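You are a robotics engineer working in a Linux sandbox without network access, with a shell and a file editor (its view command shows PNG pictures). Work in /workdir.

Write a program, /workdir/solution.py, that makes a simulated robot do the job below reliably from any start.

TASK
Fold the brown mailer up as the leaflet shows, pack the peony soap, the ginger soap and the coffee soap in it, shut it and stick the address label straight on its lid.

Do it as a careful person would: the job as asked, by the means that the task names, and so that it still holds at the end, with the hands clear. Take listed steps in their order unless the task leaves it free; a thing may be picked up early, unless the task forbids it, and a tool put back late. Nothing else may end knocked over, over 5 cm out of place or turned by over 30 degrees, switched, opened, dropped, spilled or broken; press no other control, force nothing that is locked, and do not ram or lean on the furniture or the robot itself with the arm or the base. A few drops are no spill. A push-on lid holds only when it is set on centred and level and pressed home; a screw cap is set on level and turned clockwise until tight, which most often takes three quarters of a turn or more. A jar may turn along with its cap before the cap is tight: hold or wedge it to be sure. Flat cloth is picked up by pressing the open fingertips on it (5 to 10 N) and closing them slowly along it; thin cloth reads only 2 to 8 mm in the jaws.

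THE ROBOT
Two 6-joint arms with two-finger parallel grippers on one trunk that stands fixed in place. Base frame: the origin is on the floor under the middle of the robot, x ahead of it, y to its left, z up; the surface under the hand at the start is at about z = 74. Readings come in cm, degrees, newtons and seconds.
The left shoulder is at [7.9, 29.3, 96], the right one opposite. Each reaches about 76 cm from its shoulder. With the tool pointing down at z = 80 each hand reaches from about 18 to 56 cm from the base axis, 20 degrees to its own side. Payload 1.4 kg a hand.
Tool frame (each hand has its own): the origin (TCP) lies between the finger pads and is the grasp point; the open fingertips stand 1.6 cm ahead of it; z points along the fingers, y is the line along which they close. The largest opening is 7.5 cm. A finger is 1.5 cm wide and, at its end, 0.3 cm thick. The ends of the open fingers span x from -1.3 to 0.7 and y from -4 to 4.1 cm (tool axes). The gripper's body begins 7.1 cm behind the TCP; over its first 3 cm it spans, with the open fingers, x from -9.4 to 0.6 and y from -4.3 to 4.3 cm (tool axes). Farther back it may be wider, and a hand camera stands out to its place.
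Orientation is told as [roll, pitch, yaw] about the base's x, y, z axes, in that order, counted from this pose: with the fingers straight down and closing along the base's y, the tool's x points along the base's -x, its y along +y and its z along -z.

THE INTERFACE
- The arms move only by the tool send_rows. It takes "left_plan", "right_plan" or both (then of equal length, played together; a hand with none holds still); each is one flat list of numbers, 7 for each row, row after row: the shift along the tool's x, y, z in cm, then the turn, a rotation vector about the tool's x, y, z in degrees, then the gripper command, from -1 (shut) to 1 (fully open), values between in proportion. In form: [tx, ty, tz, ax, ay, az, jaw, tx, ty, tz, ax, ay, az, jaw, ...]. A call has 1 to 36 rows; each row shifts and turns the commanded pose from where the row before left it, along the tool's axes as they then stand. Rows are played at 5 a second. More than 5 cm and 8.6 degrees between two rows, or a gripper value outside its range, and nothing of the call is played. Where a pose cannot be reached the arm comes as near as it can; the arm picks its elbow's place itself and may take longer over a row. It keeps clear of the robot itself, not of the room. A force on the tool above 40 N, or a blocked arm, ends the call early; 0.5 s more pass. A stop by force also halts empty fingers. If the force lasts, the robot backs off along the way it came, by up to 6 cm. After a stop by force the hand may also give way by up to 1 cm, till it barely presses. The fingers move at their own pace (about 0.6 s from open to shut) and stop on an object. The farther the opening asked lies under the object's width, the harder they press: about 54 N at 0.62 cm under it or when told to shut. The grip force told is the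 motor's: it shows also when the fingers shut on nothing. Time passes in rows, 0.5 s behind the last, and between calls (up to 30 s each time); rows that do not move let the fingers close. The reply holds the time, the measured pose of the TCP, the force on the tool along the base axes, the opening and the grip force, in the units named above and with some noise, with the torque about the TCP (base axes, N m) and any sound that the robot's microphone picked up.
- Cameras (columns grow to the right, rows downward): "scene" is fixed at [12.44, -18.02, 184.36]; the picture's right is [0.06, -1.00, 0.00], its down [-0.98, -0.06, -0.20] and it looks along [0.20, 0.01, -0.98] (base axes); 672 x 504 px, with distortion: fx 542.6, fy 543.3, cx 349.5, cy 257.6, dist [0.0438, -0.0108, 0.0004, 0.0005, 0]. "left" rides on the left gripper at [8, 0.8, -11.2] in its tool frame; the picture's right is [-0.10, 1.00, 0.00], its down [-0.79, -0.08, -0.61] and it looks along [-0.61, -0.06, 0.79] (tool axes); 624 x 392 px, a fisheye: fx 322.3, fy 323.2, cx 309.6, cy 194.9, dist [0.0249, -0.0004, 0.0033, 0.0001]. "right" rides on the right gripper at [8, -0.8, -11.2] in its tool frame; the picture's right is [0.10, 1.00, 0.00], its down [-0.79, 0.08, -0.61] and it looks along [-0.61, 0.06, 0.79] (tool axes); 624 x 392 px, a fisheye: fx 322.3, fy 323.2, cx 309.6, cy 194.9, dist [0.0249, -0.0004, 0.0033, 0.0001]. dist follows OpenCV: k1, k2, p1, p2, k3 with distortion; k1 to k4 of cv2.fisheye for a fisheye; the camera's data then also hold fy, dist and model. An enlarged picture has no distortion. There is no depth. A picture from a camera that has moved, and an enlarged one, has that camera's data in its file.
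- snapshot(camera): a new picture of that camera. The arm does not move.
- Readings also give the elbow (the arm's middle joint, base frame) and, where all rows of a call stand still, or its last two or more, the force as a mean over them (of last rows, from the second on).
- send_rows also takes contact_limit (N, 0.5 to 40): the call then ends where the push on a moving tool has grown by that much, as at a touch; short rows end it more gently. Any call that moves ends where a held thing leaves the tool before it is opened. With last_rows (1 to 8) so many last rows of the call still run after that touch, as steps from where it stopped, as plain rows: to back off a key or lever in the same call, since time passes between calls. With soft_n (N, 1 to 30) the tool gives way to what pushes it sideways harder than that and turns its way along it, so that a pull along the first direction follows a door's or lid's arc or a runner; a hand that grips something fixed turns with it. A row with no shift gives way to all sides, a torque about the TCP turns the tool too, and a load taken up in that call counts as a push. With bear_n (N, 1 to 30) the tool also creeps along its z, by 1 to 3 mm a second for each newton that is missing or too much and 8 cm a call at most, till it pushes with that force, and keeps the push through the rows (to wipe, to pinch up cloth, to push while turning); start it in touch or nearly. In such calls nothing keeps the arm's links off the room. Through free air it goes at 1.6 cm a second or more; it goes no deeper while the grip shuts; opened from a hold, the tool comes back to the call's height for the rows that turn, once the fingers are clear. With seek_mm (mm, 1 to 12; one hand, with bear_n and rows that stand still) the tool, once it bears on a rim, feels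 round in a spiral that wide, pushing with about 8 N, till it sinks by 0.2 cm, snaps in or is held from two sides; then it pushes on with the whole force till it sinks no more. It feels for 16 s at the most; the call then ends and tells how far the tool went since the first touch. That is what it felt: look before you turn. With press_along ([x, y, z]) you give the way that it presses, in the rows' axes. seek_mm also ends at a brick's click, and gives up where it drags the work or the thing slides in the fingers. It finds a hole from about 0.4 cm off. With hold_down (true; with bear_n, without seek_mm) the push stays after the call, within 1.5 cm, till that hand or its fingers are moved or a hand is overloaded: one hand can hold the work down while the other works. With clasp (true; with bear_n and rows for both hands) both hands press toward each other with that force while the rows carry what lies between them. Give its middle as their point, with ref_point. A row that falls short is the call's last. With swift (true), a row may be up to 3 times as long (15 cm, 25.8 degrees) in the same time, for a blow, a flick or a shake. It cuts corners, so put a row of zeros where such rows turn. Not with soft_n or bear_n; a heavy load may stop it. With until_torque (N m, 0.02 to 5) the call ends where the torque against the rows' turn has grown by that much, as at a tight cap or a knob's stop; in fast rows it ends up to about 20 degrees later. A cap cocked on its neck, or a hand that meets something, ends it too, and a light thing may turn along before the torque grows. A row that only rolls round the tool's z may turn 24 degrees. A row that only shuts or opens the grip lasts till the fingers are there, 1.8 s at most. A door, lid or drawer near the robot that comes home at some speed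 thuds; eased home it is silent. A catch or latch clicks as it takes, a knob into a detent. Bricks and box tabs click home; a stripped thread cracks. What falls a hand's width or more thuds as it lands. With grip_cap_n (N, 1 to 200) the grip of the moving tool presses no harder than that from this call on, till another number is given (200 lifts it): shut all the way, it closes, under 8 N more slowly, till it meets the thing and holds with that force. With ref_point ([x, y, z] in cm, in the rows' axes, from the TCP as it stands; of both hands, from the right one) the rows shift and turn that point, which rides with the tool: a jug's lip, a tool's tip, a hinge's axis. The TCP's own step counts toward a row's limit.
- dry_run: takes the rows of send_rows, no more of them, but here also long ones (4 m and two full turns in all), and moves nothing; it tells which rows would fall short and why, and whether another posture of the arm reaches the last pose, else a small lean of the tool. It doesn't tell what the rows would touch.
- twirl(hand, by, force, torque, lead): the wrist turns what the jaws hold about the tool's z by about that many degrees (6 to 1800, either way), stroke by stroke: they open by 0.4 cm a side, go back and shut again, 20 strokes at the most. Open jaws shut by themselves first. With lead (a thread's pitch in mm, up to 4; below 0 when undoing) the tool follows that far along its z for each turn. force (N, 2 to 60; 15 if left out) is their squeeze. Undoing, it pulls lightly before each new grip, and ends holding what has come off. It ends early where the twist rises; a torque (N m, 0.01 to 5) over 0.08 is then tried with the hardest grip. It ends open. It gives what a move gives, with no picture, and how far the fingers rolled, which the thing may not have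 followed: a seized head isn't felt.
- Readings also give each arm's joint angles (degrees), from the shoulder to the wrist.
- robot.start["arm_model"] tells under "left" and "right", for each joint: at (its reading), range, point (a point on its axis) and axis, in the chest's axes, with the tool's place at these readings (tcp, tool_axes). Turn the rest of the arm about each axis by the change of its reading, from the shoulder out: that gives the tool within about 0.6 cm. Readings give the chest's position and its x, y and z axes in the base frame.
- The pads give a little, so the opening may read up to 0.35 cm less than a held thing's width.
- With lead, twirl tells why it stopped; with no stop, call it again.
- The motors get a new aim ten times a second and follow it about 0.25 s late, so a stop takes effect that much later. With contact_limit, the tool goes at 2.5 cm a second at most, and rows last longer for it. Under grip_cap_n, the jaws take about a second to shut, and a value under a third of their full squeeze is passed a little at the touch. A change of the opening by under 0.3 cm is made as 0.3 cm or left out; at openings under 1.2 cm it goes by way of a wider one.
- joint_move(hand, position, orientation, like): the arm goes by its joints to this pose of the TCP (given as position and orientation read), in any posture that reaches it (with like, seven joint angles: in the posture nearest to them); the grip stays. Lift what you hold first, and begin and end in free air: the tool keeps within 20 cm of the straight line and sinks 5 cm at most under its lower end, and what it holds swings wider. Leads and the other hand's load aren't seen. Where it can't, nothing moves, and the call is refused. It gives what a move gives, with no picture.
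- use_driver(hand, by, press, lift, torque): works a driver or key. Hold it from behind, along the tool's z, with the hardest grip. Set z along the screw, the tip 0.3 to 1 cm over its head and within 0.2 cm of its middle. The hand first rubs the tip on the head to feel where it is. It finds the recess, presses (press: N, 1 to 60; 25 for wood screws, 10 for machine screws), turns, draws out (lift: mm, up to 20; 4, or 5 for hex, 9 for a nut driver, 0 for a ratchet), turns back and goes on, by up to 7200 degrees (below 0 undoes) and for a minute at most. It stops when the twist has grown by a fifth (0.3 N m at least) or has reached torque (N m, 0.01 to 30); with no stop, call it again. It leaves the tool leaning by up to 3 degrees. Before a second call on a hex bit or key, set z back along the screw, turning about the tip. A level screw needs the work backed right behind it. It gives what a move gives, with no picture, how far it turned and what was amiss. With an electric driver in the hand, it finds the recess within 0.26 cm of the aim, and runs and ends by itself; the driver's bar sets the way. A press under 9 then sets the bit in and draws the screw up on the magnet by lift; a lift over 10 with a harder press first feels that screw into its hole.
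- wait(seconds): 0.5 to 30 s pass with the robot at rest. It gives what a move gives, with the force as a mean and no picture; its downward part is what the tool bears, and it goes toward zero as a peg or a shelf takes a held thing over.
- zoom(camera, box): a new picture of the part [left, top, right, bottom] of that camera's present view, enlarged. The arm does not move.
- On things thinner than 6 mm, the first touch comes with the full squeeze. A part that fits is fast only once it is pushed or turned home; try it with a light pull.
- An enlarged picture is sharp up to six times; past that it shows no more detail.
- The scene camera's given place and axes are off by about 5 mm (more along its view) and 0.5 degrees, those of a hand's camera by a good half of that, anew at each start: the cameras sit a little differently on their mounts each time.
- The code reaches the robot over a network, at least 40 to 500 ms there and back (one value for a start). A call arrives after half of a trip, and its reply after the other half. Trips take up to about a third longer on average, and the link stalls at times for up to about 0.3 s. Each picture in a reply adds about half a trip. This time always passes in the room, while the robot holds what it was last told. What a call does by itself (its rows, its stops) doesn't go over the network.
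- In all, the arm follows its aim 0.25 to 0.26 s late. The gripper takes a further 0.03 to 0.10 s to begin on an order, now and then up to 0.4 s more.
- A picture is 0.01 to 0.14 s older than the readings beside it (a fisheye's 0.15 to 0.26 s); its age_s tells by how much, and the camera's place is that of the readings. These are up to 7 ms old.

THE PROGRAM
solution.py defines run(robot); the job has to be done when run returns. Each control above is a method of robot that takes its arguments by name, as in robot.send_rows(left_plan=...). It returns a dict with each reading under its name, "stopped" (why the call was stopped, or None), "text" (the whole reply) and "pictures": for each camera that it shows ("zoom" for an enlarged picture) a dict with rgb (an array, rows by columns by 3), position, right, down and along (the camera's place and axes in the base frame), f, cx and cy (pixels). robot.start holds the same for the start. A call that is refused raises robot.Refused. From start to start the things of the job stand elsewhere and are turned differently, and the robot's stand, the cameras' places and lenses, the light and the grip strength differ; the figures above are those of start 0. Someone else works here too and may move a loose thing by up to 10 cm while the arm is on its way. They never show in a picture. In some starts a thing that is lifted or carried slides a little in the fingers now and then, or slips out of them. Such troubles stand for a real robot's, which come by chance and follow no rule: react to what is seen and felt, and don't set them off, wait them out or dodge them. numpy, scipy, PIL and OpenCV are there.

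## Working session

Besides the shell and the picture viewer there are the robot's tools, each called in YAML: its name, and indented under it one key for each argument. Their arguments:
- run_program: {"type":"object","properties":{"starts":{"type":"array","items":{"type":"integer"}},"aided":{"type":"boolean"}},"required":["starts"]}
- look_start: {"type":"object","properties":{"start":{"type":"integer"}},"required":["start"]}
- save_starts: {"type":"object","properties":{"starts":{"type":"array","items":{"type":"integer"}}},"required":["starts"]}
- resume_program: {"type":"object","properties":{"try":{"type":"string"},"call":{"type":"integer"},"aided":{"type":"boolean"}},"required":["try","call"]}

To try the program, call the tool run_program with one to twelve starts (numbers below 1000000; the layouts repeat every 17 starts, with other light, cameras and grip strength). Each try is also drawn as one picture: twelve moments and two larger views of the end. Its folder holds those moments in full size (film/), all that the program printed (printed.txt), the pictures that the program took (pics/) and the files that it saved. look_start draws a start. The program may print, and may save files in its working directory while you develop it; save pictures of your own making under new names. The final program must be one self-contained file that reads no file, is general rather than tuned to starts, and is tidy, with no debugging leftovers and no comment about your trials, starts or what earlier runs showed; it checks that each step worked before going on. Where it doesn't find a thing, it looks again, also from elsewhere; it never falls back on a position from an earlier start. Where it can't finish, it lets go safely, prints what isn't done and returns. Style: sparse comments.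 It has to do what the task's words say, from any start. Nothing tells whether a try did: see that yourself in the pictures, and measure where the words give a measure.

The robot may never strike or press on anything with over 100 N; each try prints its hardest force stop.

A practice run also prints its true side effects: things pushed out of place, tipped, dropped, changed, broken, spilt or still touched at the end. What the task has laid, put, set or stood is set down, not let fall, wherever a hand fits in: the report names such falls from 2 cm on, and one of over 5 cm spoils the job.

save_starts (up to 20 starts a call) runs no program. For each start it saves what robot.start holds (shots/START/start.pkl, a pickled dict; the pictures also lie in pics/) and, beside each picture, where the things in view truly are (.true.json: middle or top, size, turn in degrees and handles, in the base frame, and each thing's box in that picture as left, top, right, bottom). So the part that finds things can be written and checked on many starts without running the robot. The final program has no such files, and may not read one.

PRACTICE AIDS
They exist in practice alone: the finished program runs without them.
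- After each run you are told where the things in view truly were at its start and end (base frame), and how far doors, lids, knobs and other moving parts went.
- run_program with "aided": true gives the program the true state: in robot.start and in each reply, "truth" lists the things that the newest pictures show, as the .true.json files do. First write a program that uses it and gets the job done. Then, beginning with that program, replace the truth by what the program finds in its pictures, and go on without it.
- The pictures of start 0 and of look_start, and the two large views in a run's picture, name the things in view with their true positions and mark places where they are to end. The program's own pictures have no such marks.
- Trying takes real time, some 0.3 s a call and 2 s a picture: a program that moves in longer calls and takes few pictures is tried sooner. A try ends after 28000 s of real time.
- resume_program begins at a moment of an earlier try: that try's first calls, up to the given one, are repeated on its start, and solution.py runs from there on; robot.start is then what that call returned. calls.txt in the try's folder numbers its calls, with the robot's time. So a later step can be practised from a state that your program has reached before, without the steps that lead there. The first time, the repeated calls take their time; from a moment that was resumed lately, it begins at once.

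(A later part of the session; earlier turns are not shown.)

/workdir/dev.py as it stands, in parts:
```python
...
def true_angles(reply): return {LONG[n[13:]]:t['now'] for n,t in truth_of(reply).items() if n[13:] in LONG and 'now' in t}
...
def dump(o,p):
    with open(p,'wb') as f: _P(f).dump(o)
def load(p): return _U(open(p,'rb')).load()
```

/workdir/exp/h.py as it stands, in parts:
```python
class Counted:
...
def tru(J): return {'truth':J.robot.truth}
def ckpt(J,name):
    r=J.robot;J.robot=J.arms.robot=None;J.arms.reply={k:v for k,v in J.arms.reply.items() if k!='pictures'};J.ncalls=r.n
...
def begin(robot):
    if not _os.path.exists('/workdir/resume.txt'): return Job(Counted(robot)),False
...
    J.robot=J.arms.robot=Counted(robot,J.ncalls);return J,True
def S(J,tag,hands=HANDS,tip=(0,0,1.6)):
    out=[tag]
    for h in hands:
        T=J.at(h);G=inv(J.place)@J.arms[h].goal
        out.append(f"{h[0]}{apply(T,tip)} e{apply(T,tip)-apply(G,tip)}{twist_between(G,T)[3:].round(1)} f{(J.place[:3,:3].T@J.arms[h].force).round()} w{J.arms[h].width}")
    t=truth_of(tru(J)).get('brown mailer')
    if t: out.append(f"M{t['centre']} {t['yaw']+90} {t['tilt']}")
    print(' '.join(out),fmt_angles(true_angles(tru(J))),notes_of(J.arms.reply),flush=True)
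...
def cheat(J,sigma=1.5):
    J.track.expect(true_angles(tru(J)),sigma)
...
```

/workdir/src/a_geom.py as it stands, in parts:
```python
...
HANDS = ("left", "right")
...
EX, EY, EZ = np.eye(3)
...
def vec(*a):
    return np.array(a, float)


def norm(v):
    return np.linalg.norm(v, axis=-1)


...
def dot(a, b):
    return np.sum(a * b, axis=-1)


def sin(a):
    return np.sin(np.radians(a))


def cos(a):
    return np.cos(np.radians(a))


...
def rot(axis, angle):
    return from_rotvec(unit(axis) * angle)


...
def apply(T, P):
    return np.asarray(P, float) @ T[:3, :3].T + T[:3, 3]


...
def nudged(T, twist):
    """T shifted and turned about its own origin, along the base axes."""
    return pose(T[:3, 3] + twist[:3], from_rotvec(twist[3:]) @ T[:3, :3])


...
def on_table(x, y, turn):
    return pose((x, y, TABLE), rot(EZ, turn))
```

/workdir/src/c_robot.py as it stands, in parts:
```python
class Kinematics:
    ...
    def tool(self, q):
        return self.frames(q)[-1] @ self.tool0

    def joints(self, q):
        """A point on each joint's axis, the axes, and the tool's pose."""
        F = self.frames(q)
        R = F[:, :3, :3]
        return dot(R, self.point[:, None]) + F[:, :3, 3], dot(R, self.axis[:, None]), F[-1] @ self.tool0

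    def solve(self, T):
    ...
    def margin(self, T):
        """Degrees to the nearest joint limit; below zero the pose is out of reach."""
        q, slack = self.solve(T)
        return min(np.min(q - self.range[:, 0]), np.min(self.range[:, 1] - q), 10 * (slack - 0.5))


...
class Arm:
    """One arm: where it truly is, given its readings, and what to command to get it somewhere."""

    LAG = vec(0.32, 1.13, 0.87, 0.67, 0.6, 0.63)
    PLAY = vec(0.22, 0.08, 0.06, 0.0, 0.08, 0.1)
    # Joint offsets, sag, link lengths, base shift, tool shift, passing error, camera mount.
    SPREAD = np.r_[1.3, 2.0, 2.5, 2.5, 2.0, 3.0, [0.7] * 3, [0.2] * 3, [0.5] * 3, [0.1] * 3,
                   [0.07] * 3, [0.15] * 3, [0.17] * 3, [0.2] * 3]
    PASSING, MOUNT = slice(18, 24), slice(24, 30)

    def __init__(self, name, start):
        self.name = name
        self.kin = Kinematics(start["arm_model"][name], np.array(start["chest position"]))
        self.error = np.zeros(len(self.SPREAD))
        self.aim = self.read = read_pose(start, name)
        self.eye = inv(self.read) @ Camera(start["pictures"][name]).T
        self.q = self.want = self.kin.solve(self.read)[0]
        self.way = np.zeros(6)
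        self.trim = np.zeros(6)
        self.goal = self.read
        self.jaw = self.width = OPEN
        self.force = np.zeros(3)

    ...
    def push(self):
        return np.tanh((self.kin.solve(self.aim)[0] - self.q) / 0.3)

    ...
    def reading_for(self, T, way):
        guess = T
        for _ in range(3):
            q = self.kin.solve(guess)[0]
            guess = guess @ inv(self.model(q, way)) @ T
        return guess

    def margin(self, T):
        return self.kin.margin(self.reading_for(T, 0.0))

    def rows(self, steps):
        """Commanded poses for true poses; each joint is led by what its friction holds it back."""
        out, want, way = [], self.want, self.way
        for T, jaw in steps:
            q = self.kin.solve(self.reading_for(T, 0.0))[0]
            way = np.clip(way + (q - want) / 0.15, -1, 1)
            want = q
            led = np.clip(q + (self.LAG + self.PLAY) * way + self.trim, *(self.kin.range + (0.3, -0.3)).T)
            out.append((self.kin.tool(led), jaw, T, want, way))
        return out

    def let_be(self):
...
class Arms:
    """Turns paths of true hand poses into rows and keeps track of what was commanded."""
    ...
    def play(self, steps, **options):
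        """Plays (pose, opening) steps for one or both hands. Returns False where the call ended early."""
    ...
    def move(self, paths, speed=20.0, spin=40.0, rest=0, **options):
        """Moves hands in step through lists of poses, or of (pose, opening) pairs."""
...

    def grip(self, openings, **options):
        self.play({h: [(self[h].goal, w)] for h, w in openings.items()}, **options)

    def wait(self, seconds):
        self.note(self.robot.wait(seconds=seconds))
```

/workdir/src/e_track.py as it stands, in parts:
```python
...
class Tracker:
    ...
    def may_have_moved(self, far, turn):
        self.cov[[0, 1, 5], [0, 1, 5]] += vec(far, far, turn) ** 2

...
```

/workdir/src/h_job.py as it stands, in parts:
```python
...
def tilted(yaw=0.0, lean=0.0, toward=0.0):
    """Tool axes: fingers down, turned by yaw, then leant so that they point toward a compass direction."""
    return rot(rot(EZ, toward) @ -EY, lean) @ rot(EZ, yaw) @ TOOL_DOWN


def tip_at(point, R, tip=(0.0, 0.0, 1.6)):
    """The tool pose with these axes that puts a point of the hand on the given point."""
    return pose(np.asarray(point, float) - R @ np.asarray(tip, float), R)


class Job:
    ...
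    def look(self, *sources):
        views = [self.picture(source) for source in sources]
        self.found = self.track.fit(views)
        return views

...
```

```bash
cd /workdir && cat dev.py exp/h.py exp/e8.py exp/e9.py build.sh off.py mont.py; ls runs/020_start7 runs/019_start7; cat runs/020_start7/printed.txt | head -50
```

```text
# development helpers (not part of the final program)
import pickle, time as _time, json as _json, os as _os
np.set_printoptions(precision=2, suppress=True, linewidth=200)
LONG={'left front ear':'left front ear','right front ear':'right front ear','left back ear':'left back ear','right back ear':'right back ear','left outer wall':'left outer','right outer wall':'right outer','left wall top':'left top','right wall top':'right top','left inner wall':'left inner','right inner wall':'right inner','front wall':'front','back wall':'back','lid':'lid','tuck flap':'tuck','left lid wing':'left wing','right lid wing':'right wing'}
def short(n): return ''.join(w[0] for w in n.split()) if ' ' in n else n[0].upper()
def truth_of(reply): return {t['name']:t for t in reply.get('truth',[]) or []}
def true_angles(reply): return {LONG[n[13:]]:t['now'] for n,t in truth_of(reply).items() if n[13:] in LONG and 'now' in t}
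def true_box(reply):
    t=truth_of(reply).get('brown mailer')
    if not t: return None
    B=on_table(*t['centre'][:2],t['yaw']+90)
    ax=[np.cross(t2['axis'],EZ) if n[13:]=='front wall' else None for n,t2 in truth_of(reply).items() if n[13:]=='front wall']
    return B
def fmt_angles(a): return ' '.join(f'{short(k)}{v:.0f}' for k,v in sorted(a.items()) if abs(v)>=.5)
def notes_of(r): return ' '.join('|'+l[:170] for l in r.get('text','').split('\n') if l.strip() and not l.startswith(('time','left_','right_','chest','left joints','right joints','stops so far')))
def overlay(view,path=None,arms=None):
    im=np.ascontiguousarray(view.camera.rgb.copy())
    if view.hidden is not None:
        cs,_=cv2.findContours(view.hidden,cv2.RETR_LIST,cv2.CHAIN_APPROX_NONE);cv2.drawContours(im,cs,-1,(255,0,255),1)
    im=cv2.resize(im,None,fx=2,fy=2,interpolation=cv2.INTER_CUBIC)
    for uv,n,d,w in zip(*getattr(view,'last',[])):
        c=(0,255,0) if w>.2 and abs(d)<1.5 else (255,0,0)
        cv2.circle(im,tuple(np.int32((uv*2+.5)*8)),12,c,-1,cv2.LINE_AA,3)
    if path: cv2.imwrite(path,im[...,::-1])
    return im
class _P(pickle.Pickler):
    def persistent_id(s,o): return o.__name__ if isinstance(o,type) and globals().get(o.__name__) is o and o.__name__!='Rotation' else None
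class _U(pickle.Unpickler):
    def persistent_load(s,n): return globals()[n]
def dump(o,p):
    with open(p,'wb') as f: _P(f).dump(o)
def load(p): return _U(open(p,'rb')).load()

class Counted:
    def __init__(s,r,n=0): s.r=r;s.n=n;s.start=r.start;s.Refused=r.Refused;s.truth=r.start.get('truth');s.known={}
    def __getattr__(s,k):
        def f(**kw):
            s.n+=1;rep=getattr(s.r,k)(**kw)
            if 'truth' in rep: s.truth=rep['truth']
            return rep
        return f
def tru(J): return {'truth':J.robot.truth}
def ckpt(J,name):
    r=J.robot;J.robot=J.arms.robot=None;J.arms.reply={k:v for k,v in J.arms.reply.items() if k!='pictures'};J.ncalls=r.n
    dump(J.__dict__,f'ck_{name}.pkl');J.robot=J.arms.robot=r;print(f'== {name} call {r.n}',flush=True)
def begin(robot):
    if not _os.path.exists('/workdir/resume.txt'): return Job(Counted(robot)),False
    J=Job.__new__(Job);J.__dict__.update(load('/workdir/runs/'+open('/workdir/resume.txt').read().strip()))
    J.robot=J.arms.robot=Counted(robot,J.ncalls);return J,True
def S(J,tag,hands=HANDS,tip=(0,0,1.6)):
    out=[tag]
    for h in hands:
        T=J.at(h);G=inv(J.place)@J.arms[h].goal
        out.append(f"{h[0]}{apply(T,tip)} e{apply(T,tip)-apply(G,tip)}{twist_between(G,T)[3:].round(1)} f{(J.place[:3,:3].T@J.arms[h].force).round()} w{J.arms[h].width}")
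    t=truth_of(tru(J)).get('brown mailer')
    if t: out.append(f"M{t['centre']} {t['yaw']+90} {t['tilt']}")
    print(' '.join(out),fmt_angles(true_angles(tru(J))),notes_of(J.arms.reply),flush=True)
_look=Job.look
def logged_look(J,*sources,tag=''):
    raw={};pic=View.__init__
    def grab(s,source,picture,arms): raw[source]=picture;pic(s,source,picture,arms)
    View.__init__=grab;views=[J.picture(s) for s in sources];View.__init__=pic
    r=J.arms.robot;J.arms.robot=None;J.arms.reply={k:v for k,v in J.arms.reply.items() if k!='pictures'}
    dump(dict(track=J.track,raw=raw,truth=r.truth,tag=tag),f'look_{r.n:03d}.pkl');J.arms.robot=r
    J.found=J.track.fit(views);ta=true_angles(tru(J))
    print(f'  look{r.n} {tag}',np.sum(list(J.found.values()),0),J.place[:2,3],'%.1f'%heading(J.place),' '.join(f'{short(k)}{J.angles[k]:.0f}/{v:.0f}' for k,v in ta.items() if abs(v-J.angles[k])>2.5),flush=True)
    return views
Job.look=logged_look
def cheat(J,sigma=1.5):
    J.track.expect(true_angles(tru(J)),sigma)
def calibrate(J):
    J.track.place=true_box(J.robot.start)
    J.arms.move({h:shifted(J.arms[h].goal,EZ*2) for h in HANDS})
    V=[]
    for yaw,lean,x,y,z in ((-80,15,0,17,12),(-20,10,-1,14,11),(-110,30,2,13,10)):
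        J.move({h:tip_at((x,SIDE[h]*y,z),tilted(SIDE[h]*yaw,lean,-SIDE[h]*60)) for h in HANDS},rest=3,spin=40)
        V+=J.look(*HANDS);S(J,'cal')
    for h in HANDS: J.track.fit_mount(h,[v for v in V if v.source==h]);print(h,J.arms[h].error[Arm.MOUNT])
    J.look(*HANDS)
def run(robot):
    J,resumed=begin(robot)
    if not resumed:
        calibrate(J);ckpt(J,'cal')
        J.move({'left':tip_at((0,6,9),tilted(0)),'right':tip_at((-8,-17,12),tilted(-90,20,90))},rest=3)
        robot=J.robot
        pickle.dump(dict(p=robot.zoom(camera='right',box=[156,20,468,216])['pictures'],q=robot.snapshot(camera='right')['pictures'],arms={h:J.arms[h].at for h in HANDS},cam=J.arms['right'].camera_pose(J.arms['right'].q)[0]),open('side.pkl','wb'))
        J.move({'right':tip_at((-2,-17,14),tilted(60,20,60))})
    h='left';inner=(0,-3.9,1.6)
    R0=tilted(0,1.5,-90)
    P=lambda z,a=0,w=7.5:tip_at((0,17.6,z),rot(EX,a)@R0,(0,-w/2-.15,1.6))
    J.move({h:[P(8),P(2)]},rest=3);J.look(h);J.move({h:P(1.5)},rest=2);S(J,'over',[h],inner)
    J.move({h:P(-2.2)},speed=6,rest=1);S(J,'down',[h],inner)
    J.arms.grip({h:0},grip_cap_n=10);S(J,'clamp',[h],inner)
    for a in (15,30,45):
        J.move({h:P(-2.2,a,J.arms[h].width)},spin=30);S(J,f'a{a}',[h],inner)
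    J.arms.grip({h:7.5},grip_cap_n=200);J.move({h:P(8,45)});S(J,'off',[h])
    J.move({h:P(12,0)},rest=2);cheat(J);J.look(h,'scene')
def run(robot):
    J,resumed=begin(robot)
    h='left';inner=(.3,3.9,1.6)
    R0=rot(EY,1.5)@tilted(-90,25,-90)
    P=lambda z,a=0,w=7.5:tip_at((-5.45,6,z),rot(EY,a)@R0,(.3,w/2+.15,1.6))
    J.move({h:[P(8),P(2)],'right':tip_at((2,-16,12),tilted(60,25,70))},rest=3);J.look(h);J.move({h:P(1.5)},rest=2);S(J,'over',[h],inner)
    J.move({h:P(-2.2)},speed=6,rest=1);S(J,'down',[h],inner)
    J.arms.grip({h:0},grip_cap_n=12);S(J,'clamp',[h],inner)
    for a in (20,40):
        J.move({h:P(-2.2,a,J.arms[h].width)},spin=30);S(J,f'a{a}',[h],inner)
    J.arms.grip({h:7.5},grip_cap_n=200);J.move({h:P(5,40)});S(J,'off',[h])
    R=rot(EY,-12)@tilted(-90,25,-90)
    Q=lambda x,z:tip_at((x,6,z),R,(.3,-3.75,1.6))
    hold=lambda z:(tip_at((0,-8,z),tilted(30,30,70)),0)
    J.move({h:Q(-14,6),'right':hold(4)},rest=2);cheat(J);J.track.may_have_moved(.5,2);J.look(h,'right');ckpt(J,'pried')
    J.move({h:Q(-13.5,.5),'right':hold(-2)},speed=8);S(J,'hold')
    a0=true_angles(tru(J))['front']
    def A(a,r=6.0): return Q(-5.9-r*cos(a),r*sin(a)-1.0)
    for a1 in (60,90,115,135):
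        J.move({h:[A(a) for a in np.arange(a0,a1+1,5)]},speed=8,rest=1);S(J,f'to{a1}',[h])
        J.move({h:[A(a,7.5) for a in np.arange(a1,max(a1-75,15),-10)]},speed=10,rest=1);S(J,'back',[h])
        J.arms.wait(3);S(J,'wait',[])
        a0=true_angles(tru(J))['front'];cheat(J);J.look(h)
        J.move({h:A(a0-5,7.5)})
#!/bin/bash
# build.sh exp/file.py [resume checkpoint] : sources + dev helpers + experiment -> solution.py
cd /workdir; cat src/[a-y]_*.py dev.py exp/h.py $1 > solution.py; python3 -m py_compile solution.py
if [ -n "$2" ]; then echo $2 > resume.txt; else rm -f resume.txt; fi
import glob,pickle
for _f in sorted(glob.glob('/workdir/src/[a-y]_*.py'))+['/workdir/dev.py']: exec(compile(open(_f).read(),_f,'exec'))
class FakeRobot:
    def __init__(s,i): s.start=pickle.load(open(f'/workdir/shots/{i}/start.pkl','rb'))
import sys,glob
from PIL import Image,ImageDraw
def mont(fs,out,cols=3,w=None):
    ims=[Image.open(f).convert('RGB') for f in fs]
    if w: ims=[i.resize((w,int(i.height*w/i.width)),Image.LANCZOS) for i in ims]
    W=max(i.width for i in ims);H=max(i.height for i in ims)
    M=Image.new('RGB',(W*min(cols,len(ims)),H*((len(ims)+cols-1)//cols)))
    for j,(i,f) in enumerate(zip(ims,fs)):
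        ImageDraw.Draw(i).text((3,3),f.split('/')[-1],fill=(255,255,0))
        M.paste(i,((j%cols)*W,(j//cols)*H))
    M.save(out)
if __name__=='__main__':
    a=sys.argv[1:]
    mont(a[3:],a[0],int(a[1]),int(a[2]) or None)
runs/019_start7:
calls.txt
ck_cal.pkl
film
film.png
look_004.pkl
look_007.pkl
look_010.pkl
look_012.pkl
look_018.pkl
look_029.pkl
pics
printed.txt
side.pkl
solution.py

runs/020_start7:
calls.txt
ck_pried.pkl
film
film.png
look_014.pkl
look_024.pkl
look_029.pkl
look_034.pkl
look_039.pkl
look_044.pkl
pics
printed.txt
solution.py
  look14  [119 119] [41.48  1.51] 4.3 
over l[-5.92  6.11  1.38] e[-0.47  0.11 -0.12][0.6 0.5 0.1] f[0. 1. 4.] w7.5 M[41.6, 1.4, 74.1] 4.0 0  
down l[-5.99  6.2   0.15] e[-0.54  0.2   2.35][0.8 0.8 0.7] f[-7.  8. 28.] w7.43 M[41.6, 1.4, 74.2] 4.0 0  
clamp l[-4.69  5.79  0.25] e[ 0.76 -0.21  2.45][-0.8 -1.2  1.7] f[-3.  7. 30.] w3.27 M[41.6, 1.3, 74.2] 4.0 0  
a20 l[-3.89  5.62 -0.9 ] e[-0.41 -0.38  2.07][-1.2  2.8  2.4] f[-6.  3. 12.] w1.08 M[41.5, 1.3, 74.2] 4.0 0  
a40 l[-4.21  5.55 -2.25] e[-1.16 -0.45  2.08][0.1 3.9 2.8] f[-5.  1.  8.] w0.0 M[41.3, 1.2, 74.2] 5.0 0  
off l[-8.3   5.13  7.85] e[-0.02 -0.6   0.17][-1.6  0.3  0.8] f[ 8. -3. -0.] w7.5 M[41.9, 1.6, 74.2] 2.0 0 F0 
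  look24  [334 350] [41.78  1.87] 2.4 
== pried call 24
hold l[-10.51   6.19   0.94] e[-0.66  0.46 -0.47][1.6 1.4 0.3] f[-1. -1.  3.] w7.5 r[-0.62 -8.16  0.37] e[-0.62 -0.16  2.37][ 0.4  1.5 -0.5] f[-4. -6. 19.] w0.0 M[42.0, 1.7, 74.1] 2.0 0 F0 
to60 l[-5.25  5.45  5.32] e[-0.04 -0.27  0.2 ][-0.4 -0.2  0.1] f[-6.  3.  0.] w7.5 M[42.1, 1.9, 74.1] 2.0 0 F0 
back l[-9.8   6.11  2.25] e[-0.49  0.39 -0.22][0.7 0.8 0.1] f[1. 2. 3.] w7.5 M[42.1, 1.9, 74.1] 2.0 0 F0 
wait M[42.1, 1.9, 74.1] 2.0 0 F0 
  look29  [138 146] [41.93  1.95] 2.1 
to90 l[-2.37  5.77  5.87] e[-0.17  0.04 -0.03][ 0.  -0.1  0.1] f[-7.  2.  0.] w7.5 M[42.2, 2.0, 74.1] 2.0 0 F0 
back l[-9.64  6.2   2.05] e[-0.33  0.47 -0.42][ 0.9  0.7 -0.1] f[2. 2. 4.] w7.5 M[42.2, 2.0, 74.1] 2.0 0 F0 
wait M[42.2, 2.0, 74.1] 2.0 0 F0 
  look34  [130 143] [41.97  2.02] 2.1 
to115 l[0.36 5.76 5.21] e[ 0.03  0.03 -0.11][ 0.5 -0.1 -0.3] f[-7.  3.  1.] w7.5 M[42.2, 2.1, 74.1] 2.0 0 F0 
back l[-7.96  6.02  4.82] e[-0.4   0.3  -0.39][ 0.8  0.5 -0.3] f[ 4. -3. -2.] w7.5 M[42.2, 2.1, 74.1] 2.0 0 F0 
wait M[42.2, 2.1, 74.1] 2.0 0 F0 
  look39  [136 140] [41.97  2.05] 2.1 
to135 l[1.99 5.66 4.06] e[-0.03 -0.07 -0.05][ 0.  -0.1 -0.1] f[-8.  3.  2.] w7.5 M[42.2, 2.1, 74.1] 2.0 0 F0 
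back l[-5.75  5.85  6.25] e[-0.33  0.12 -0.45][ 0.7  0.8 -0.3] f[ 5. -2. -2.] w7.5 M[42.2, 2.1, 74.1] 2.0 0  
wait M[42.2, 2.1, 74.1] 2.0 0  
  look44  [121 123] [41.98  2.07] 2.2 
```

View /workdir/start0/pics/000_scene.png

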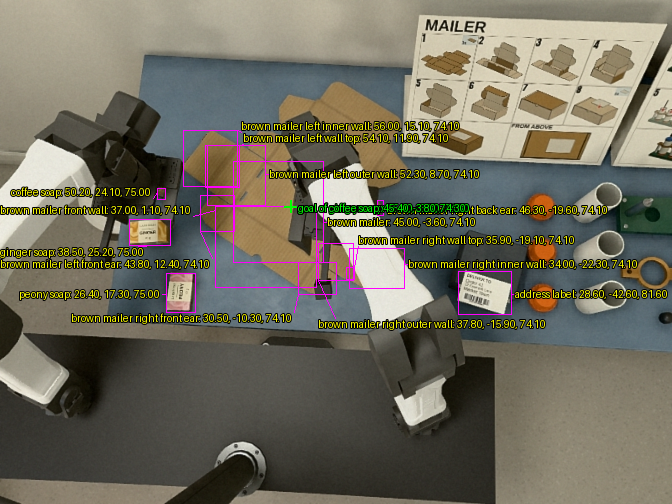

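```bash
cd /workdir && python3 - <<'EOF'
import re
s=open('src/c_robot.py').read()
s=s.replace("""        self.trim = np.zeros(6)
""","""        self.trim = np.zeros((2, 6))
""")
s=s.replace("""            led = np.clip(q + (self.LAG + self.PLAY) * way + self.trim, *(self.kin.range + (0.3, -0.3)).T)
            out.append((self.kin.tool(led), jaw, T, want, way))
        return out
""","""            led = np.clip(q + self.lead(q, way), *(self.kin.range + (0.3, -0.3)).T)
            out.append((self.kin.tool(led), jaw, T, want, way))
        return out

    def lead(self, q, way):
        points, axes, T = self.kin.joints(q)
        lever = np.abs(np.cross(apply(T, (-3, 0, -10)) - points, EZ) @ axes[1])
        lag = self.LAG + self.PLAY + (0, 0.033 * (lever[1] - 35), 0, 0.05 * lever[3], 0, 0)
        return way * (lag + np.where(way > 0, *self.trim)) + self.BIAS

    def miss(self):
        tips = [apply(T, [(0, 4, 1.6), (0, -4, 1.6)]) for T in (self.goal, self.at)]
        return norm(tips[0] - tips[1]).max()

    def correct(self):
        \"\"\"Learns from where the joints came to rest in free air.\"\"\"
        short = self.kin.solve(self.reading_for(self.goal, 0.0))[0] - (self.q - self.PLAY * self.push())
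        for j in np.flatnonzero(np.abs(short) > 0.04):
            forward = self.way[j] * short[j] > 0
            if abs(self.way[j]) > 0.99:
                self.trim[int(self.way[j] < 0), j] += 0.9 * short[j] * self.way[j]
            if not forward or abs(self.way[j]) <= 0.99:
                self.trim[int(short[j] < 0), j] -= 0.1
            self.way[j] = np.sign(short[j])
        self.trim = np.clip(self.trim, -0.8, 0.8)
""")
s=s.replace("""    LAG = vec(0.32, 1.13, 0.87, 0.67, 0.6, 0.63)
""","""    LAG = vec(0.32, 1.13, 0.87, 0.55, 0.6, 0.63)
    BIAS = vec(0, 0, -0.3, 0, 0, 0)
""")
s=s.replace("""    def grip(self, openings, **options):""","""    def settle(self, *hands, within=0.12):
        for _ in range(4):
            off = [h for h in hands if self[h].miss() > within]
            if not off:
                break
            for h in off:
                self[h].way = self[h].way.copy()
                self[h].correct()
            self.play({h: [(self[h].goal, self[h].jaw)] * 2 for h in off})

    def grip(self, openings, **options):""")
open('src/c_robot.py','w').write(s)
h=open('exp/h.py').read()
h=h.replace("    J.robot=J.arms.robot=Counted(robot,J.ncalls);return J,True","    J.robot=J.arms.robot=Counted(robot,J.ncalls)\n    for a in J.arms.arm.values():\n        if a.trim.ndim==1: a.trim=np.zeros((2,6))\n    return J,True")
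h+='''
_corr=Arm.correct
VERB=[0]
def corr(s):
    if VERB[0]: print('   settle',s.name[0],'%.2f'%s.miss(),s.kin.solve(s.reading_for(s.goal,0.))[0]-(s.q-s.PLAY*s.push()),s.way)
    _corr(s)
Arm.correct=corr
'''
open('exp/h.py','w').write(h)
EOF
cat > exp/e9.py <<'EOF'
def run(robot):
    J,resumed=begin(robot);VERB[0]=1
    h='left';inner=(.3,3.9,1.6)
    R0=rot(EY,-2.1)@tilted(-90,25,-90)
    P=lambda z,a=0,w=7.5:tip_at((-5.45,6,z),rot(EY,a)@R0,(.3,w/2+.15,1.6))
    J.move({h:[P(8),P(2)],'right':tip_at((2,-16,12),tilted(60,25,70))},rest=3);J.look(h);J.move({h:P(1.2)},rest=2);J.arms.settle(h);S(J,'over',[h],inner)
    J.move({h:P(-1.3)},speed=6,rest=1);S(J,'down',[h],inner)
    J.arms.grip({h:0},grip_cap_n=12);S(J,'clamp',[h],inner)
    for a in (20,40):
        J.move({h:P(-1.3,a,J.arms[h].width)},spin=30);S(J,f'a{a}',[h],inner)
    J.arms.grip({h:7.5},grip_cap_n=200);J.move({h:P(5,40)});S(J,'off',[h])
    R=rot(EY,-12)@tilted(-90,25,-90)
    Q=lambda x,z:tip_at((x,6,z),R,(.3,-3.75,1.6))
    hold=lambda z:(tip_at((0,-8,z),tilted(30,30,70)),0)
    J.move({h:Q(-14,6),'right':hold(4)},rest=2);cheat(J);J.track.may_have_moved(.5,2);J.look(h,'right');ckpt(J,'pried')
    a0=true_angles(tru(J))['front']
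    if a0<5: return
    J.move({h:Q(-13.5,.5),'right':hold(-1.2)},speed=8);S(J,'hold')
    def A(a,r=6.0): return Q(-5.9-r*cos(a),r*sin(a)-1.0)
    for a1 in (60,90,115,135):
        J.move({h:[A(a) for a in np.arange(a0,a1+1,5)]},speed=8,rest=1);S(J,f'to{a1}',[h])
        J.move({h:[A(a,7.5) for a in np.arange(a1,max(a1-75,15),-10)]},speed=10,rest=1);S(J,'back',[])
        J.arms.wait(3);S(J,'wait',[])
        a0=true_angles(tru(J))['front'];cheat(J);J.look(h)
        J.move({h:A(a0-5,7.5)})
EOF
./build.sh exp/e9.py 019_start7/ck_cal.pkl
```

```text
(no output)
```

resume_program:
  try: "019_start7"
  call: 12
  aided: true

```text
start 7: the program ran to its end; ended at 47 s after 14 calls; force stops 0; side effects: none; picture: runs/021_start7/film.png
truly, at the start (base frame, cm): brown mailer middle [41.6, 1.4, 74.1], turned -86.0 degrees; peony soap middle [32.1, 31.6, 75.0], turned -152.0 degrees; brown mailer inside top [42.0, 1.4, 74.3], turned -86.0 degrees; ginger soap middle [64.1, 34.7, 75.0], turned 90.0 degrees; coffee soap middle [45.1, 31.7, 75.0], turned -13.0 degrees; address label middle [32.9, -31.5, 81.6], turned -106.0 degrees; foot bung middle [34.0, -45.5, 75.7], turned -90.0 degrees; label feeder middle [38.0, -32.9, 77.7], turned -106.0 degrees; mould pipe middle [34.0, -55.0, 79.5], turned 0.0 degrees; brown mailer left inner wall middle [40.0, 23.0, 74.1], turned to 0.0 degrees (shut 90.0, open 0.0); brown mailer left wall top middle [40.2, 19.3, 74.1], turned to 0.0 degrees (shut 90.0, open 0.0); foot bung middle [43.5, -45.5, 75.7], turned -90.0 degrees; mould pipe middle [43.5, -55.0, 79.5], turned 0.0 degrees; brown mailer left front ear middle [31.5, 13.8, 74.1], turned to -0.0 degrees (shut 90.0, open 0.0); brown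 mailer left outer wall middle [40.5, 15.6, 74.1], turned to -0.0 degrees (shut 90.0, open 0.0); brown mailer left back ear middle [49.7, 15.2, 74.1], turned to 0.0 degrees (shut 90.0, open 0.0)
truly, at the end (base frame, cm): brown mailer middle [42.8, 0.5, 74.1], turned -84.0 degrees; peony soap middle [32.1, 31.6, 75.0], turned -152.0 degrees; brown mailer inside top [43.2, 0.5, 74.3], turned -84.0 degrees; ginger soap middle [64.1, 34.7, 75.0], turned 90.0 degrees; coffee soap middle [45.1, 31.7, 75.0], turned -13.0 degrees; address label middle [32.9, -31.5, 81.6], turned -106.0 degrees; brown mailer right outer wall middle [44.2, -13.7, 74.2], turned to 0.1 degrees (shut 90.0, open 0.0); brown mailer right front ear middle [35.0, -13.5, 74.2], turned to 0.0 degrees (shut 90.0, open 0.0); brown mailer left front ear middle [32.5, 12.6, 74.2], turned to 0.1 degrees (shut 90.0, open 0.0); brown mailer right wall top middle [44.6, -17.4, 74.2], turned to -0.1 degrees (shut 90.0, open 0.0); brown mailer front wall middle [33.6, -0.4, 74.2], turned to 0.0 degrees (shut 90.0, open 0.0); brown mailer right back ear middle [53.2, -11.7, 74.2], turned to 0.0 degrees (shut 90.0, open 0.0); brown mailer back wall middle [52.1, 1.4, 74.1], turned to -0.0 degrees (shut 90.0, open 0.0); brown mailer right inner wall middle [44.9, -21.1, 74.2], turned to -0.0 degrees (shut 90.0, open 0.0); brown mailer left outer wall middle [41.5, 14.6, 74.2], turned to 0.0 degrees (shut 90.0, open 0.0); brown mailer left wall top middle [41.1, 18.4, 74.2], turned to -0.0 degrees (shut 90.0, open 0.0)
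truly, parts that move: brown mailer left inner wall turns from 90 (shut) to 0 (open) degrees: 0 at the start, 0 to 0 on the way, 0 at the end; brown mailer left wall top turns from 90 (shut) to 0 (open) degrees: 0 at the start, 0 to 0 on the way, -0 at the end; brown mailer left front ear turns from 90 (shut) to 0 (open) degrees: -0 at the start, -0 to 0.1 on the way, 0.1 at the end; brown mailer left outer wall turns from 90 (shut) to 0 (open) degrees: -0 at the start, -0 to -0 on the way, 0 at the end; brown mailer left back ear turns from 90 (shut) to 0 (open) degrees: 0 at the start, 0 to 0 on the way, 0 at the end; brown mailer right outer wall turns from 90 (shut) to 0 (open) degrees: -0 at the start, -0 to 0.2 on the way, 0.1 at the end; brown mailer right wall top turns from 90 (shut) to 0 (open) degrees: 0 at the start, -0.1 to 0 on the way, -0.1 at the end; brown mailer right back ear turns from 90 (shut) to 0 (open) degrees: 0 at the start, 0 to 0 on the way, 0 at the end
  look14  [124 124] [41.49  1.5 ] 4.4 
   settle l 0.29 [-0.41  0.14  0.08 -0.5  -0.18 -0.64] [ 1.  1.  1. -1. -1.  1.]
   settle l 0.22 [-0.32 -0.   -0.09  0.11 -0.02 -0.46] [-1.  1.  1. -1. -1. -1.]
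over l[-5.46  5.98  1.17] e[-0.01 -0.02 -0.03][-0.   0.1 -0.1] f[-5.  2.  2.] w7.5 M[41.6, 1.4, 74.1] 4.0 0  
down l[-5.37  6.    0.23] e[0.08 0.   1.53][-0.4  0.4 -0.1] f[-4.  4. 21.] w7.49 M[41.6, 1.4, 74.2] 4.0 0  
clamp l[-5.23  5.88  0.25] e[ 0.22 -0.12  1.55][-1.   0.3 -0.2] f[-7.  6. 21.] w6.78 M[41.6, 1.3, 74.2] 4.0 0  
a20 l[-2.73  4.4   0.17] e[ 2.37 -1.6   1.58][-3.5 -4.  -0.2] f[-4.  2.  6.] w5.09 M[44.1, 0.1, 74.2] 5.0 0  
a40 l[-3.21  4.72 -0.93] e[ 1.28 -1.28  1.11][-3.6 -1.6  1.2] f[-7.  1.  6.] w2.01 M[43.0, 0.3, 74.1] 6.0 0  
off l[-8.09  5.25  7.62] e[ 0.36 -0.47  0.12][-2.4 -0.2  0.8] f[ 3. -2. -0.] w7.5 M[42.8, 0.5, 74.1] 6.0 0  
  look26  [335 352] [42.74  0.8 ] 5.9 
== pried call 26
```

```bash
cd /workdir && cat > t1.py <<'EOF'
exec(open('/workdir/off.py').read())
D=load('runs/021_start7/ck_pried.pkl');A=D['arms'];a=A['left'];B=on_table(41.5,1.5,4.4)
R0=rot(EY,-2.1)@tilted(-90,25,-90)
P=lambda z,a=0,w=7.5:tip_at((-5.45,6,z),rot(EY,a)@R0,(.3,w/2+.15,1.6))
print(a.kin.range.T, a.error[:6])
for an in (0,10,20,30,40):
    T=B@P(-1.3,an);print(an,a.kin.solve(a.reading_for(T,0.)),a.margin(T))
print(a.trim)
EOF
python3 t1.py; cat runs/021_start7/calls.txt | tail -15 | cut -c1-250; ls runs/021_start7/film
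```

```text
[[-148.  -88.    2.  -88.    2. -118.]
 [ 173.  118.  175.   88.  178.  118.]] [ 0.02 -0.55  0.45 -0.    0.72  3.2 ]
0 (array([ 38.46,  29.83, 129.48,   1.9 ,  72.54, -48.03]), np.float64(24.14917397855756)) 45.515287505276945
10 (array([ 34.75,  33.33, 119.99,  16.2 ,  65.26, -50.06]), np.float64(20.62999260278196)) 55.00736122932204
20 (array([ 31.51,  38.95, 109.16,  30.71,  58.87, -52.95]), np.float64(16.87509714031708)) 56.86830762545677
30 (array([ 28.76,  46.39,  96.9 ,  45.85,  53.4 , -56.66]), np.float64(12.998330528961077)) 42.14844288906413
40 (array([ 26.46,  55.57,  82.86,  62.03,  48.85, -61.16]), np.float64(9.103264343638436)) 25.96844481040391
[[-0.37  0.12 -0.01 -0.1   0.   -0.58]
 [ 0.19  0.   -0.1   0.35  0.17  0.31]]
12 18.8 s snapshot
13 22.6 s send_rows
14 23.0 s snapshot
15 24.9 s send_rows
16 26.2 s send_rows
17 27.5 s send_rows
18 29.2 s send_rows
19 35.2 s send_rows
20 37.4 s send_rows
21 39.5 s send_rows
22 41.0 s send_rows
23 42.5 s send_rows
24 45.5 s send_rows
25 45.9 s snapshot
26 46.6 s snapshot
00_18s.png
01_18s.png
02_25s.png
03_25s.png
04_35s.png
05_35s.png
06_41s.png
07_41s.png
08_47s.png
09_47s.png
10_47s.png
11_47s.png
```

View /workdir/runs/021_start7/film.png

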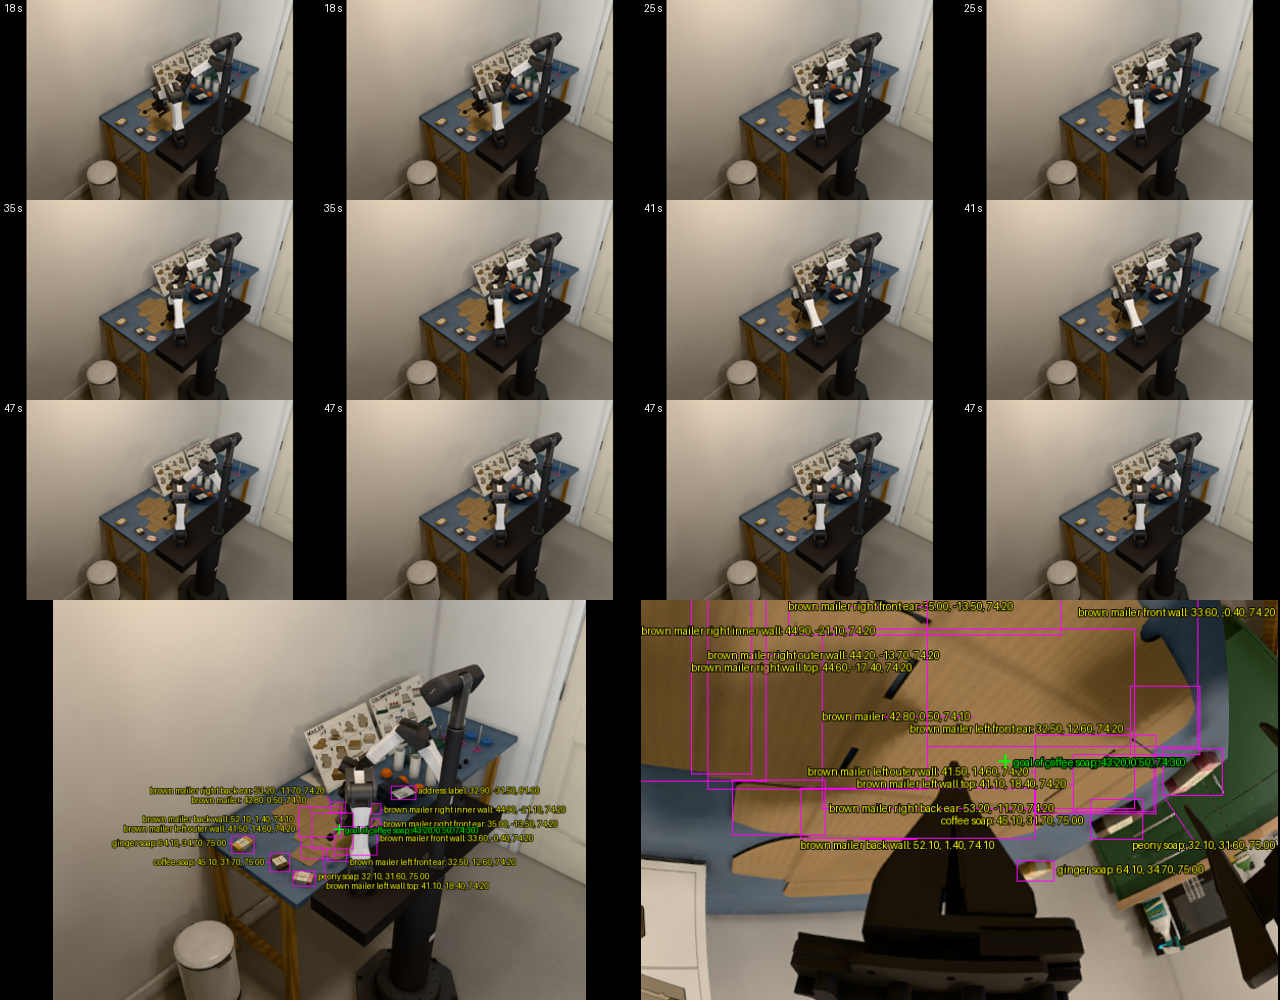

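```bash
cd /workdir && cat >> exp/h.py <<'EOF'
LOG=[]
_note=Arms.note
def note(s,reply):
    _note(s,reply)
    LOG.append({h:dict(aim=s[h].aim,read=s[h].read,goal=s[h].goal,way=s[h].way,f=reply[h+'_wrist_force'],t=reply[h+'_torque'],q=reply[h+'_joint angles'],w=s[h].width) for h in HANDS})
    pickle.dump(LOG,open('log.pkl','wb'))
Arms.note=note
EOF
cat > exp/e10.py <<'EOF'
def run(robot):
    J,resumed=begin(robot)
    for (x,y,yaw,lean,tw) in ((-11.5,20.5,0,0,0),(-11.5,20,-60,20,0),(19,20,-90,25,0)):
        h='left'
        P=lambda d,r=(0,0,0):(nudged(tip_at(vec(x,y,0)+d,tilted(yaw,lean,tw)),np.r_[0,0,0,r]),0)
        J.move({h:[P((0,0,8)),P((0,0,1))]},rest=2)
        for d,r in (((0,0,-1),0),((-1,0,-1.6),0),((-1,1,-1.6),0),((-1,-1,-1.6),0),((-2,0,-1.6),0),((-1,0,-1.6),(0,3,0)),((-1,0,-1.6),(3,0,0)),((-1,0,-1.6),(0,-3,3)),((-1,0,-1.6),(-3,0,-3))):
            J.move({h:P(d,np.zeros(3)+r)},rest=4,speed=8);S(J,'',[h]) if r==0 and d[0]==0 else 0
        J.move({h:P((0,0,8))})
EOF
./build.sh exp/e10.py 019_start7/ck_cal.pkl
```

```text
(no output)
```

resume_program:
  try: "019_start7"
  call: 12

```text
start 7: the program ran to its end; ended at 90 s after 33 calls; force stops 0; side effects: none; picture: runs/022_start7/film.png
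truly, at the start (base frame, cm): brown mailer middle [41.6, 1.4, 74.1], turned -86.0 degrees; peony soap middle [32.1, 31.6, 75.0], turned -152.0 degrees; brown mailer inside top [42.0, 1.4, 74.3], turned -86.0 degrees; ginger soap middle [64.1, 34.7, 75.0], turned 90.0 degrees; coffee soap middle [45.1, 31.7, 75.0], turned -13.0 degrees; address label middle [32.9, -31.5, 81.6], turned -106.0 degrees; foot bung middle [34.0, -45.5, 75.7], turned -90.0 degrees; label feeder middle [38.0, -32.9, 77.7], turned -106.0 degrees; mould pipe middle [34.0, -55.0, 79.5], turned 0.0 degrees; brown mailer left inner wall middle [40.0, 23.0, 74.1], turned to 0.0 degrees (shut 90.0, open 0.0); brown mailer left wall top middle [40.2, 19.3, 74.1], turned to 0.0 degrees (shut 90.0, open 0.0); foot bung middle [43.5, -45.5, 75.7], turned -90.0 degrees; mould pipe middle [43.5, -55.0, 79.5], turned 0.0 degrees; brown mailer left front ear middle [31.5, 13.8, 74.1], turned to -0.0 degrees (shut 90.0, open 0.0); brown mailer left outer wall middle [40.5, 15.6, 74.1], turned to -0.0 degrees (shut 90.0, open 0.0); brown mailer left back ear middle [49.7, 15.2, 74.1], turned to 0.0 degrees (shut 90.0, open 0.0)
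truly, at the end (base frame, cm): brown mailer middle [41.6, 1.4, 74.1], turned -86.0 degrees; peony soap middle [32.1, 31.6, 75.0], turned -152.0 degrees; brown mailer inside top [42.0, 1.4, 74.3], turned -86.0 degrees; ginger soap middle [64.1, 34.7, 75.0], turned 90.0 degrees; coffee soap middle [45.1, 31.7, 75.0], turned -13.0 degrees; address label middle [32.9, -31.5, 81.6], turned -106.0 degrees; brown mailer right outer wall middle [42.6, -12.8, 74.1], turned to -0.0 degrees (shut 90.0, open 0.0); brown mailer right wall top middle [42.9, -16.5, 74.1], turned to 0.0 degrees (shut 90.0, open 0.0); brown mailer left lid wing middle [59.1, 15.0, 74.1], turned to 0.0 degrees (shut 90.0, open 0.0); brown mailer right inner wall middle [43.2, -20.2, 74.1], turned to 0.0 degrees (shut 90.0, open 0.0); brown mailer right back ear middle [51.7, -11.0, 74.1], turned to 0.0 degrees (shut 90.0, open 0.0); brown mailer right front ear middle [33.4, -12.4, 74.1], turned to -0.0 degrees (shut 90.0, open 0.0); brown mailer left back ear middle [49.7, 15.2, 74.1], turned to 0.0 degrees (shut 90.0, open 0.0); brown mailer back wall middle [50.9, 2.1, 74.1], turned to -0.0 degrees (shut 90.0, open 0.0); brown mailer right lid wing middle [60.9, -9.4, 74.1], turned to 0.0 degrees (shut 90.0, open 0.0); brown mailer front wall middle [32.3, 0.7, 74.1], turned to 0.0 degrees (shut 90.0, open 0.0)
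truly, parts that move: brown mailer left inner wall turns from 90 (shut) to 0 (open) degrees: 0 at the start, 0 to 0 on the way, 0 at the end; brown mailer left wall top turns from 90 (shut) to 0 (open) degrees: 0 at the start, 0 to 0 on the way, 0 at the end; brown mailer left front ear turns from 90 (shut) to 0 (open) degrees: -0 at the start, -0 to -0 on the way, -0 at the end; brown mailer left outer wall turns from 90 (shut) to 0 (open) degrees: -0 at the start, -0 to -0 on the way, -0 at the end; brown mailer left back ear turns from 90 (shut) to 0 (open) degrees: 0 at the start, 0 to 0 on the way, 0 at the end; brown mailer right outer wall turns from 90 (shut) to 0 (open) degrees: -0 at the start, -0 to -0 on the way, -0 at the end; brown mailer right wall top turns from 90 (shut) to 0 (open) degrees: 0 at the start, 0 to 0 on the way, 0 at the end; brown mailer right back ear turns from 90 (shut) to 0 (open) degrees: 0 at the start, 0 to 0 on the way, 0 at the end
 l[-11.65  20.57  -0.11] e[-0.15  0.07  0.89][0.1 0.6 0.2] f[-2. -0. 13.] w0.0  
 l[-11.81  20.16   0.09] e[-0.31  0.16  1.09][ 1.7 -0.1 -0.9] f[-6. -1. 22.] w0.0  
 l[18.97 19.9   0.16] e[-0.03 -0.1   1.16][ 0.1  0.2 -0.2] f[-7.  1. 10.] w0.0
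```

```bash
cd /workdir && cat > ana11.py <<'EOF'
exec(open('/workdir/off.py').read())
D=load('runs/019_start7/ck_cal.pkl');a=D['arms']['left'];L=pickle.load(open('runs/022_start7/log.pkl','rb'))
X=[];Y=[]
for r in L:
    r=r['left'];q=a.kin.solve(r['read'])[0];qa=a.kin.solve(r['aim'])[0]
    p,ax,T=a.kin.joints(q)
    tau=dot(np.cross(T[:3,3]-p,np.array(r['f']))+100*np.array(r['t']),ax)
    X.append(q-qa);Y.append(tau);print((q-qa),tau.round(0),r['f'],r['t'])
X=np.array(X);Y=np.array(Y)
for j in range(6):
    A=np.c_[X[:,j],np.ones(len(X))];c=np.linalg.lstsq(A,Y[:,j],rcond=None)[0];print(j,c,np.std(A@c-Y[:,j]),np.std(Y[:,j]))
EOF
python3 ana11.py
```

```text
[ 0.32 -0.83 -0.81  1.32  0.53 -0.68] [ 41. -66. -40.  15. -22.   1.] [-0.2, -1.5, 3.1] [0.1, 0.04, -0.06]
[ 0.24 -2.36 -1.08  3.29  0.46 -0.56] [  31. -269.  -84.   85.  -28.   -3.] [-1.6, -0.5, 13.2] [0.08, -0.11, -0.06]
[-1.19 -3.16 -2.33  4.32  0.51 -1.3 ] [-109. -516. -396.   -8.   36.  -19.] [5.6, 3.0, 20.1] [-0.01, 0.15, -0.08]
[ 0.28 -2.04 -1.73  2.86 -1.01  0.95] [   4. -358. -309.  -32.  -38.   25.] [3.5, -2.1, 13.4] [0.1, 0.13, 0.12]
[-0.97 -3.18 -0.59  4.02  3.29 -2.18] [-111. -259.   26.  172.   69.  -49.] [-2.3, 6.7, 15.7] [-0.09, -0.02, -0.17]
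[ 0.19 -2.18 -2.22  2.68  2.29  0.23] [ -25. -435. -407.  -70.    1.   11.] [5.3, -1.3, 15.4] [0.15, 0.08, 0.06]
[ 0.13 -3.26 -0.42  2.75  1.35  0.4 ] [  -7. -302.  -41.  135.  -10.    3.] [-2.9, 1.1, 15.7] [0.08, -0.24, 0.08]
[-0.57 -2.22 -1.42  3.15  0.09 -1.1 ] [ -64. -363. -302.  -21.   31.  -21.] [4.6, 1.5, 13.6] [-0.03, 0.15, -0.11]
[ 0.3  -2.15 -1.85  4.1   1.51 -1.2 ] [ -29. -377. -299.  -17.   11.  -16.] [3.4, 0.6, 15.1] [0.08, 0.13, -0.14]
[ 0.15 -3.23 -0.63  3.44  1.22  0.5 ] [ -33. -280.   -8.  157.   -3.    5.] [-3.3, 2.3, 16.5] [0.1, -0.01, 0.11]
[-0.39  0.73  0.53 -3.28 -0.79 -1.03] [-52.  50.  28. -22.  34. -17.] [1.0, 2.1, -2.6] [-0.1, -0.05, -0.08]
[-0.23 -1.52 -0.11  1.3  -0.71  0.67] [ -2. -75. -44.   5.   8.   2.] [-0.3, 0.0, 4.1] [-0.05, 0.13, 0.05]
[ 0.49 -3.53 -0.88  4.78  0.61  0.57] [  87. -370.  -98.   76.   42.   -6.] [-6.1, -1.4, 22.4] [0.03, 0.23, 0.01]
[ 0.69 -4.06 -1.65  5.13  2.64 -1.31] [ 142. -509. -259.   11.   66.  -32.] [-5.1, -3.8, 27.2] [0.14, 0.22, -0.11]
[ 1.98 -3.31 -1.55  4.18  2.08  0.94] [ 236. -488. -245.    0.  -27.   16.] [-8.6, -7.7, 26.5] [0.14, 0.18, 0.12]
[ 0.28 -3.24 -0.1   5.01  4.19 -1.9 ] [  15. -293.   66.  151.  113.  -32.] [-6.8, 3.0, 21.5] [0.03, 0.07, -0.15]
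[ 0.54 -2.07 -1.59  2.7   4.29 -1.4 ] [ 105. -299. -186.  -18.   39.  -24.] [-2.7, -3.4, 15.4] [0.21, 0.11, -0.06]
[ 1.25 -3.84 -0.32  4.23  3.63  0.75] [ 118. -340.   68.  175.   29.   27.] [-11.5, -1.2, 24.4] [0.07, -0.03, 0.17]
[ 0.58 -3.5  -1.35  5.66  2.41 -1.12] [  71. -400. -128.   76.   98.  -34.] [-4.5, -0.9, 23.3] [0.14, 0.22, -0.08]
[ 1.05 -2.66 -1.42  4.94  2.91 -1.44] [ 159. -424. -186.   23.   48.  -27.] [-6.3, -4.2, 24.0] [0.17, 0.23, -0.08]
[ 1.6  -3.3  -1.29  5.12  4.11  0.98] [ 196. -450. -170.   28.   -2.   20.] [-9.5, -5.9, 26.5] [0.22, 0.12, 0.21]
[ 0.4   0.59  0.6  -4.1  -0.86 -0.6 ] [-14.  33.  33.  -3.  -5.  -5.] [0.6, 0.7, -1.8] [-0.11, -0.02, -0.09]
[ 0.46 -1.02 -0.63  0.88  0.64  0.52] [  72. -101.  -60.  -12.   -7.    1.] [-0.1, -1.5, 2.1] [0.05, 0.1, 0.07]
[ 0.46 -2.98 -0.93  2.82  0.62  0.51] [  35. -337.  -31.   79.   40.   13.] [-6.7, 0.2, 9.6] [-0.06, 0.16, 0.01]
[-0.16  0.   -1.15  0.92  1.23 -0.89] [  29. -234. -258. -123.   -3.  -35.] [5.2, -1.1, 2.8] [-0.01, 0.17, -0.1]
[ 1.27  0.02 -1.4   0.85  1.17  0.9 ] [ 195. -229. -280. -148.  -47.  -16.] [5.0, -4.6, 2.1] [0.04, -0.01, 0.11]
[-0.47 -2.72  0.28  0.09  2.55 -0.46] [-154. -128.  186.  166.   96.   20.] [-10.1, 4.6, 6.8] [-0.07, -0.1, -0.11]
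[ 0.32  0.67 -1.69 -1.18  2.1   0.22] [  85. -123. -287. -170.  -40.  -21.] [8.4, -3.0, -1.0] [0.02, 0.08, 0.12]
[ 0.72 -2.76 -0.06  0.15  2.18  0.5 ] [  10. -195.  138.  163.   53.   31.] [-10.6, 1.2, 8.0] [0.01, -0.08, 0.03]
[ 0.    0.05 -1.36  1.23  0.97  0.62] [  93. -258. -293. -145.  -23.  -18.] [5.6, -2.7, 2.8] [-0.09, 0.11, 0.07]
[ 0.68  0.08 -1.11  1.05  2.63 -0.53] [ 141. -180. -243. -121.  -32.  -35.] [5.2, -3.3, 1.5] [0.13, 0.13, -0.06]
[ 0.67 -0.19 -0.88 -0.64  2.11  0.75] [ 114. -209. -232. -124.  -21.   -9.] [3.6, -2.9, 2.2] [0.02, -0.13, 0.12]
[-0.16  1.16  0.5  -3.26 -1.   -0.55] [-54. 101.  67.  18.  -7.   4.] [0.1, 1.1, -2.0] [-0.13, -0.02, -0.06]
0 [124.2   -0.84] 43.03516791061112 92.27670591609116
1 [  77.18 -118.1 ] 102.37461451083307 157.22994228098926
2 [183.38  40.56] 69.31134828963505 156.66645470349712
3 [ 13.91 -14.56] 92.58372003728722 99.08284651644225
4 [11.19 -1.7 ] 38.105585337089636 41.63846005775354
5 [15.92 -3.28] 14.108824335686492 20.45981588293144
```

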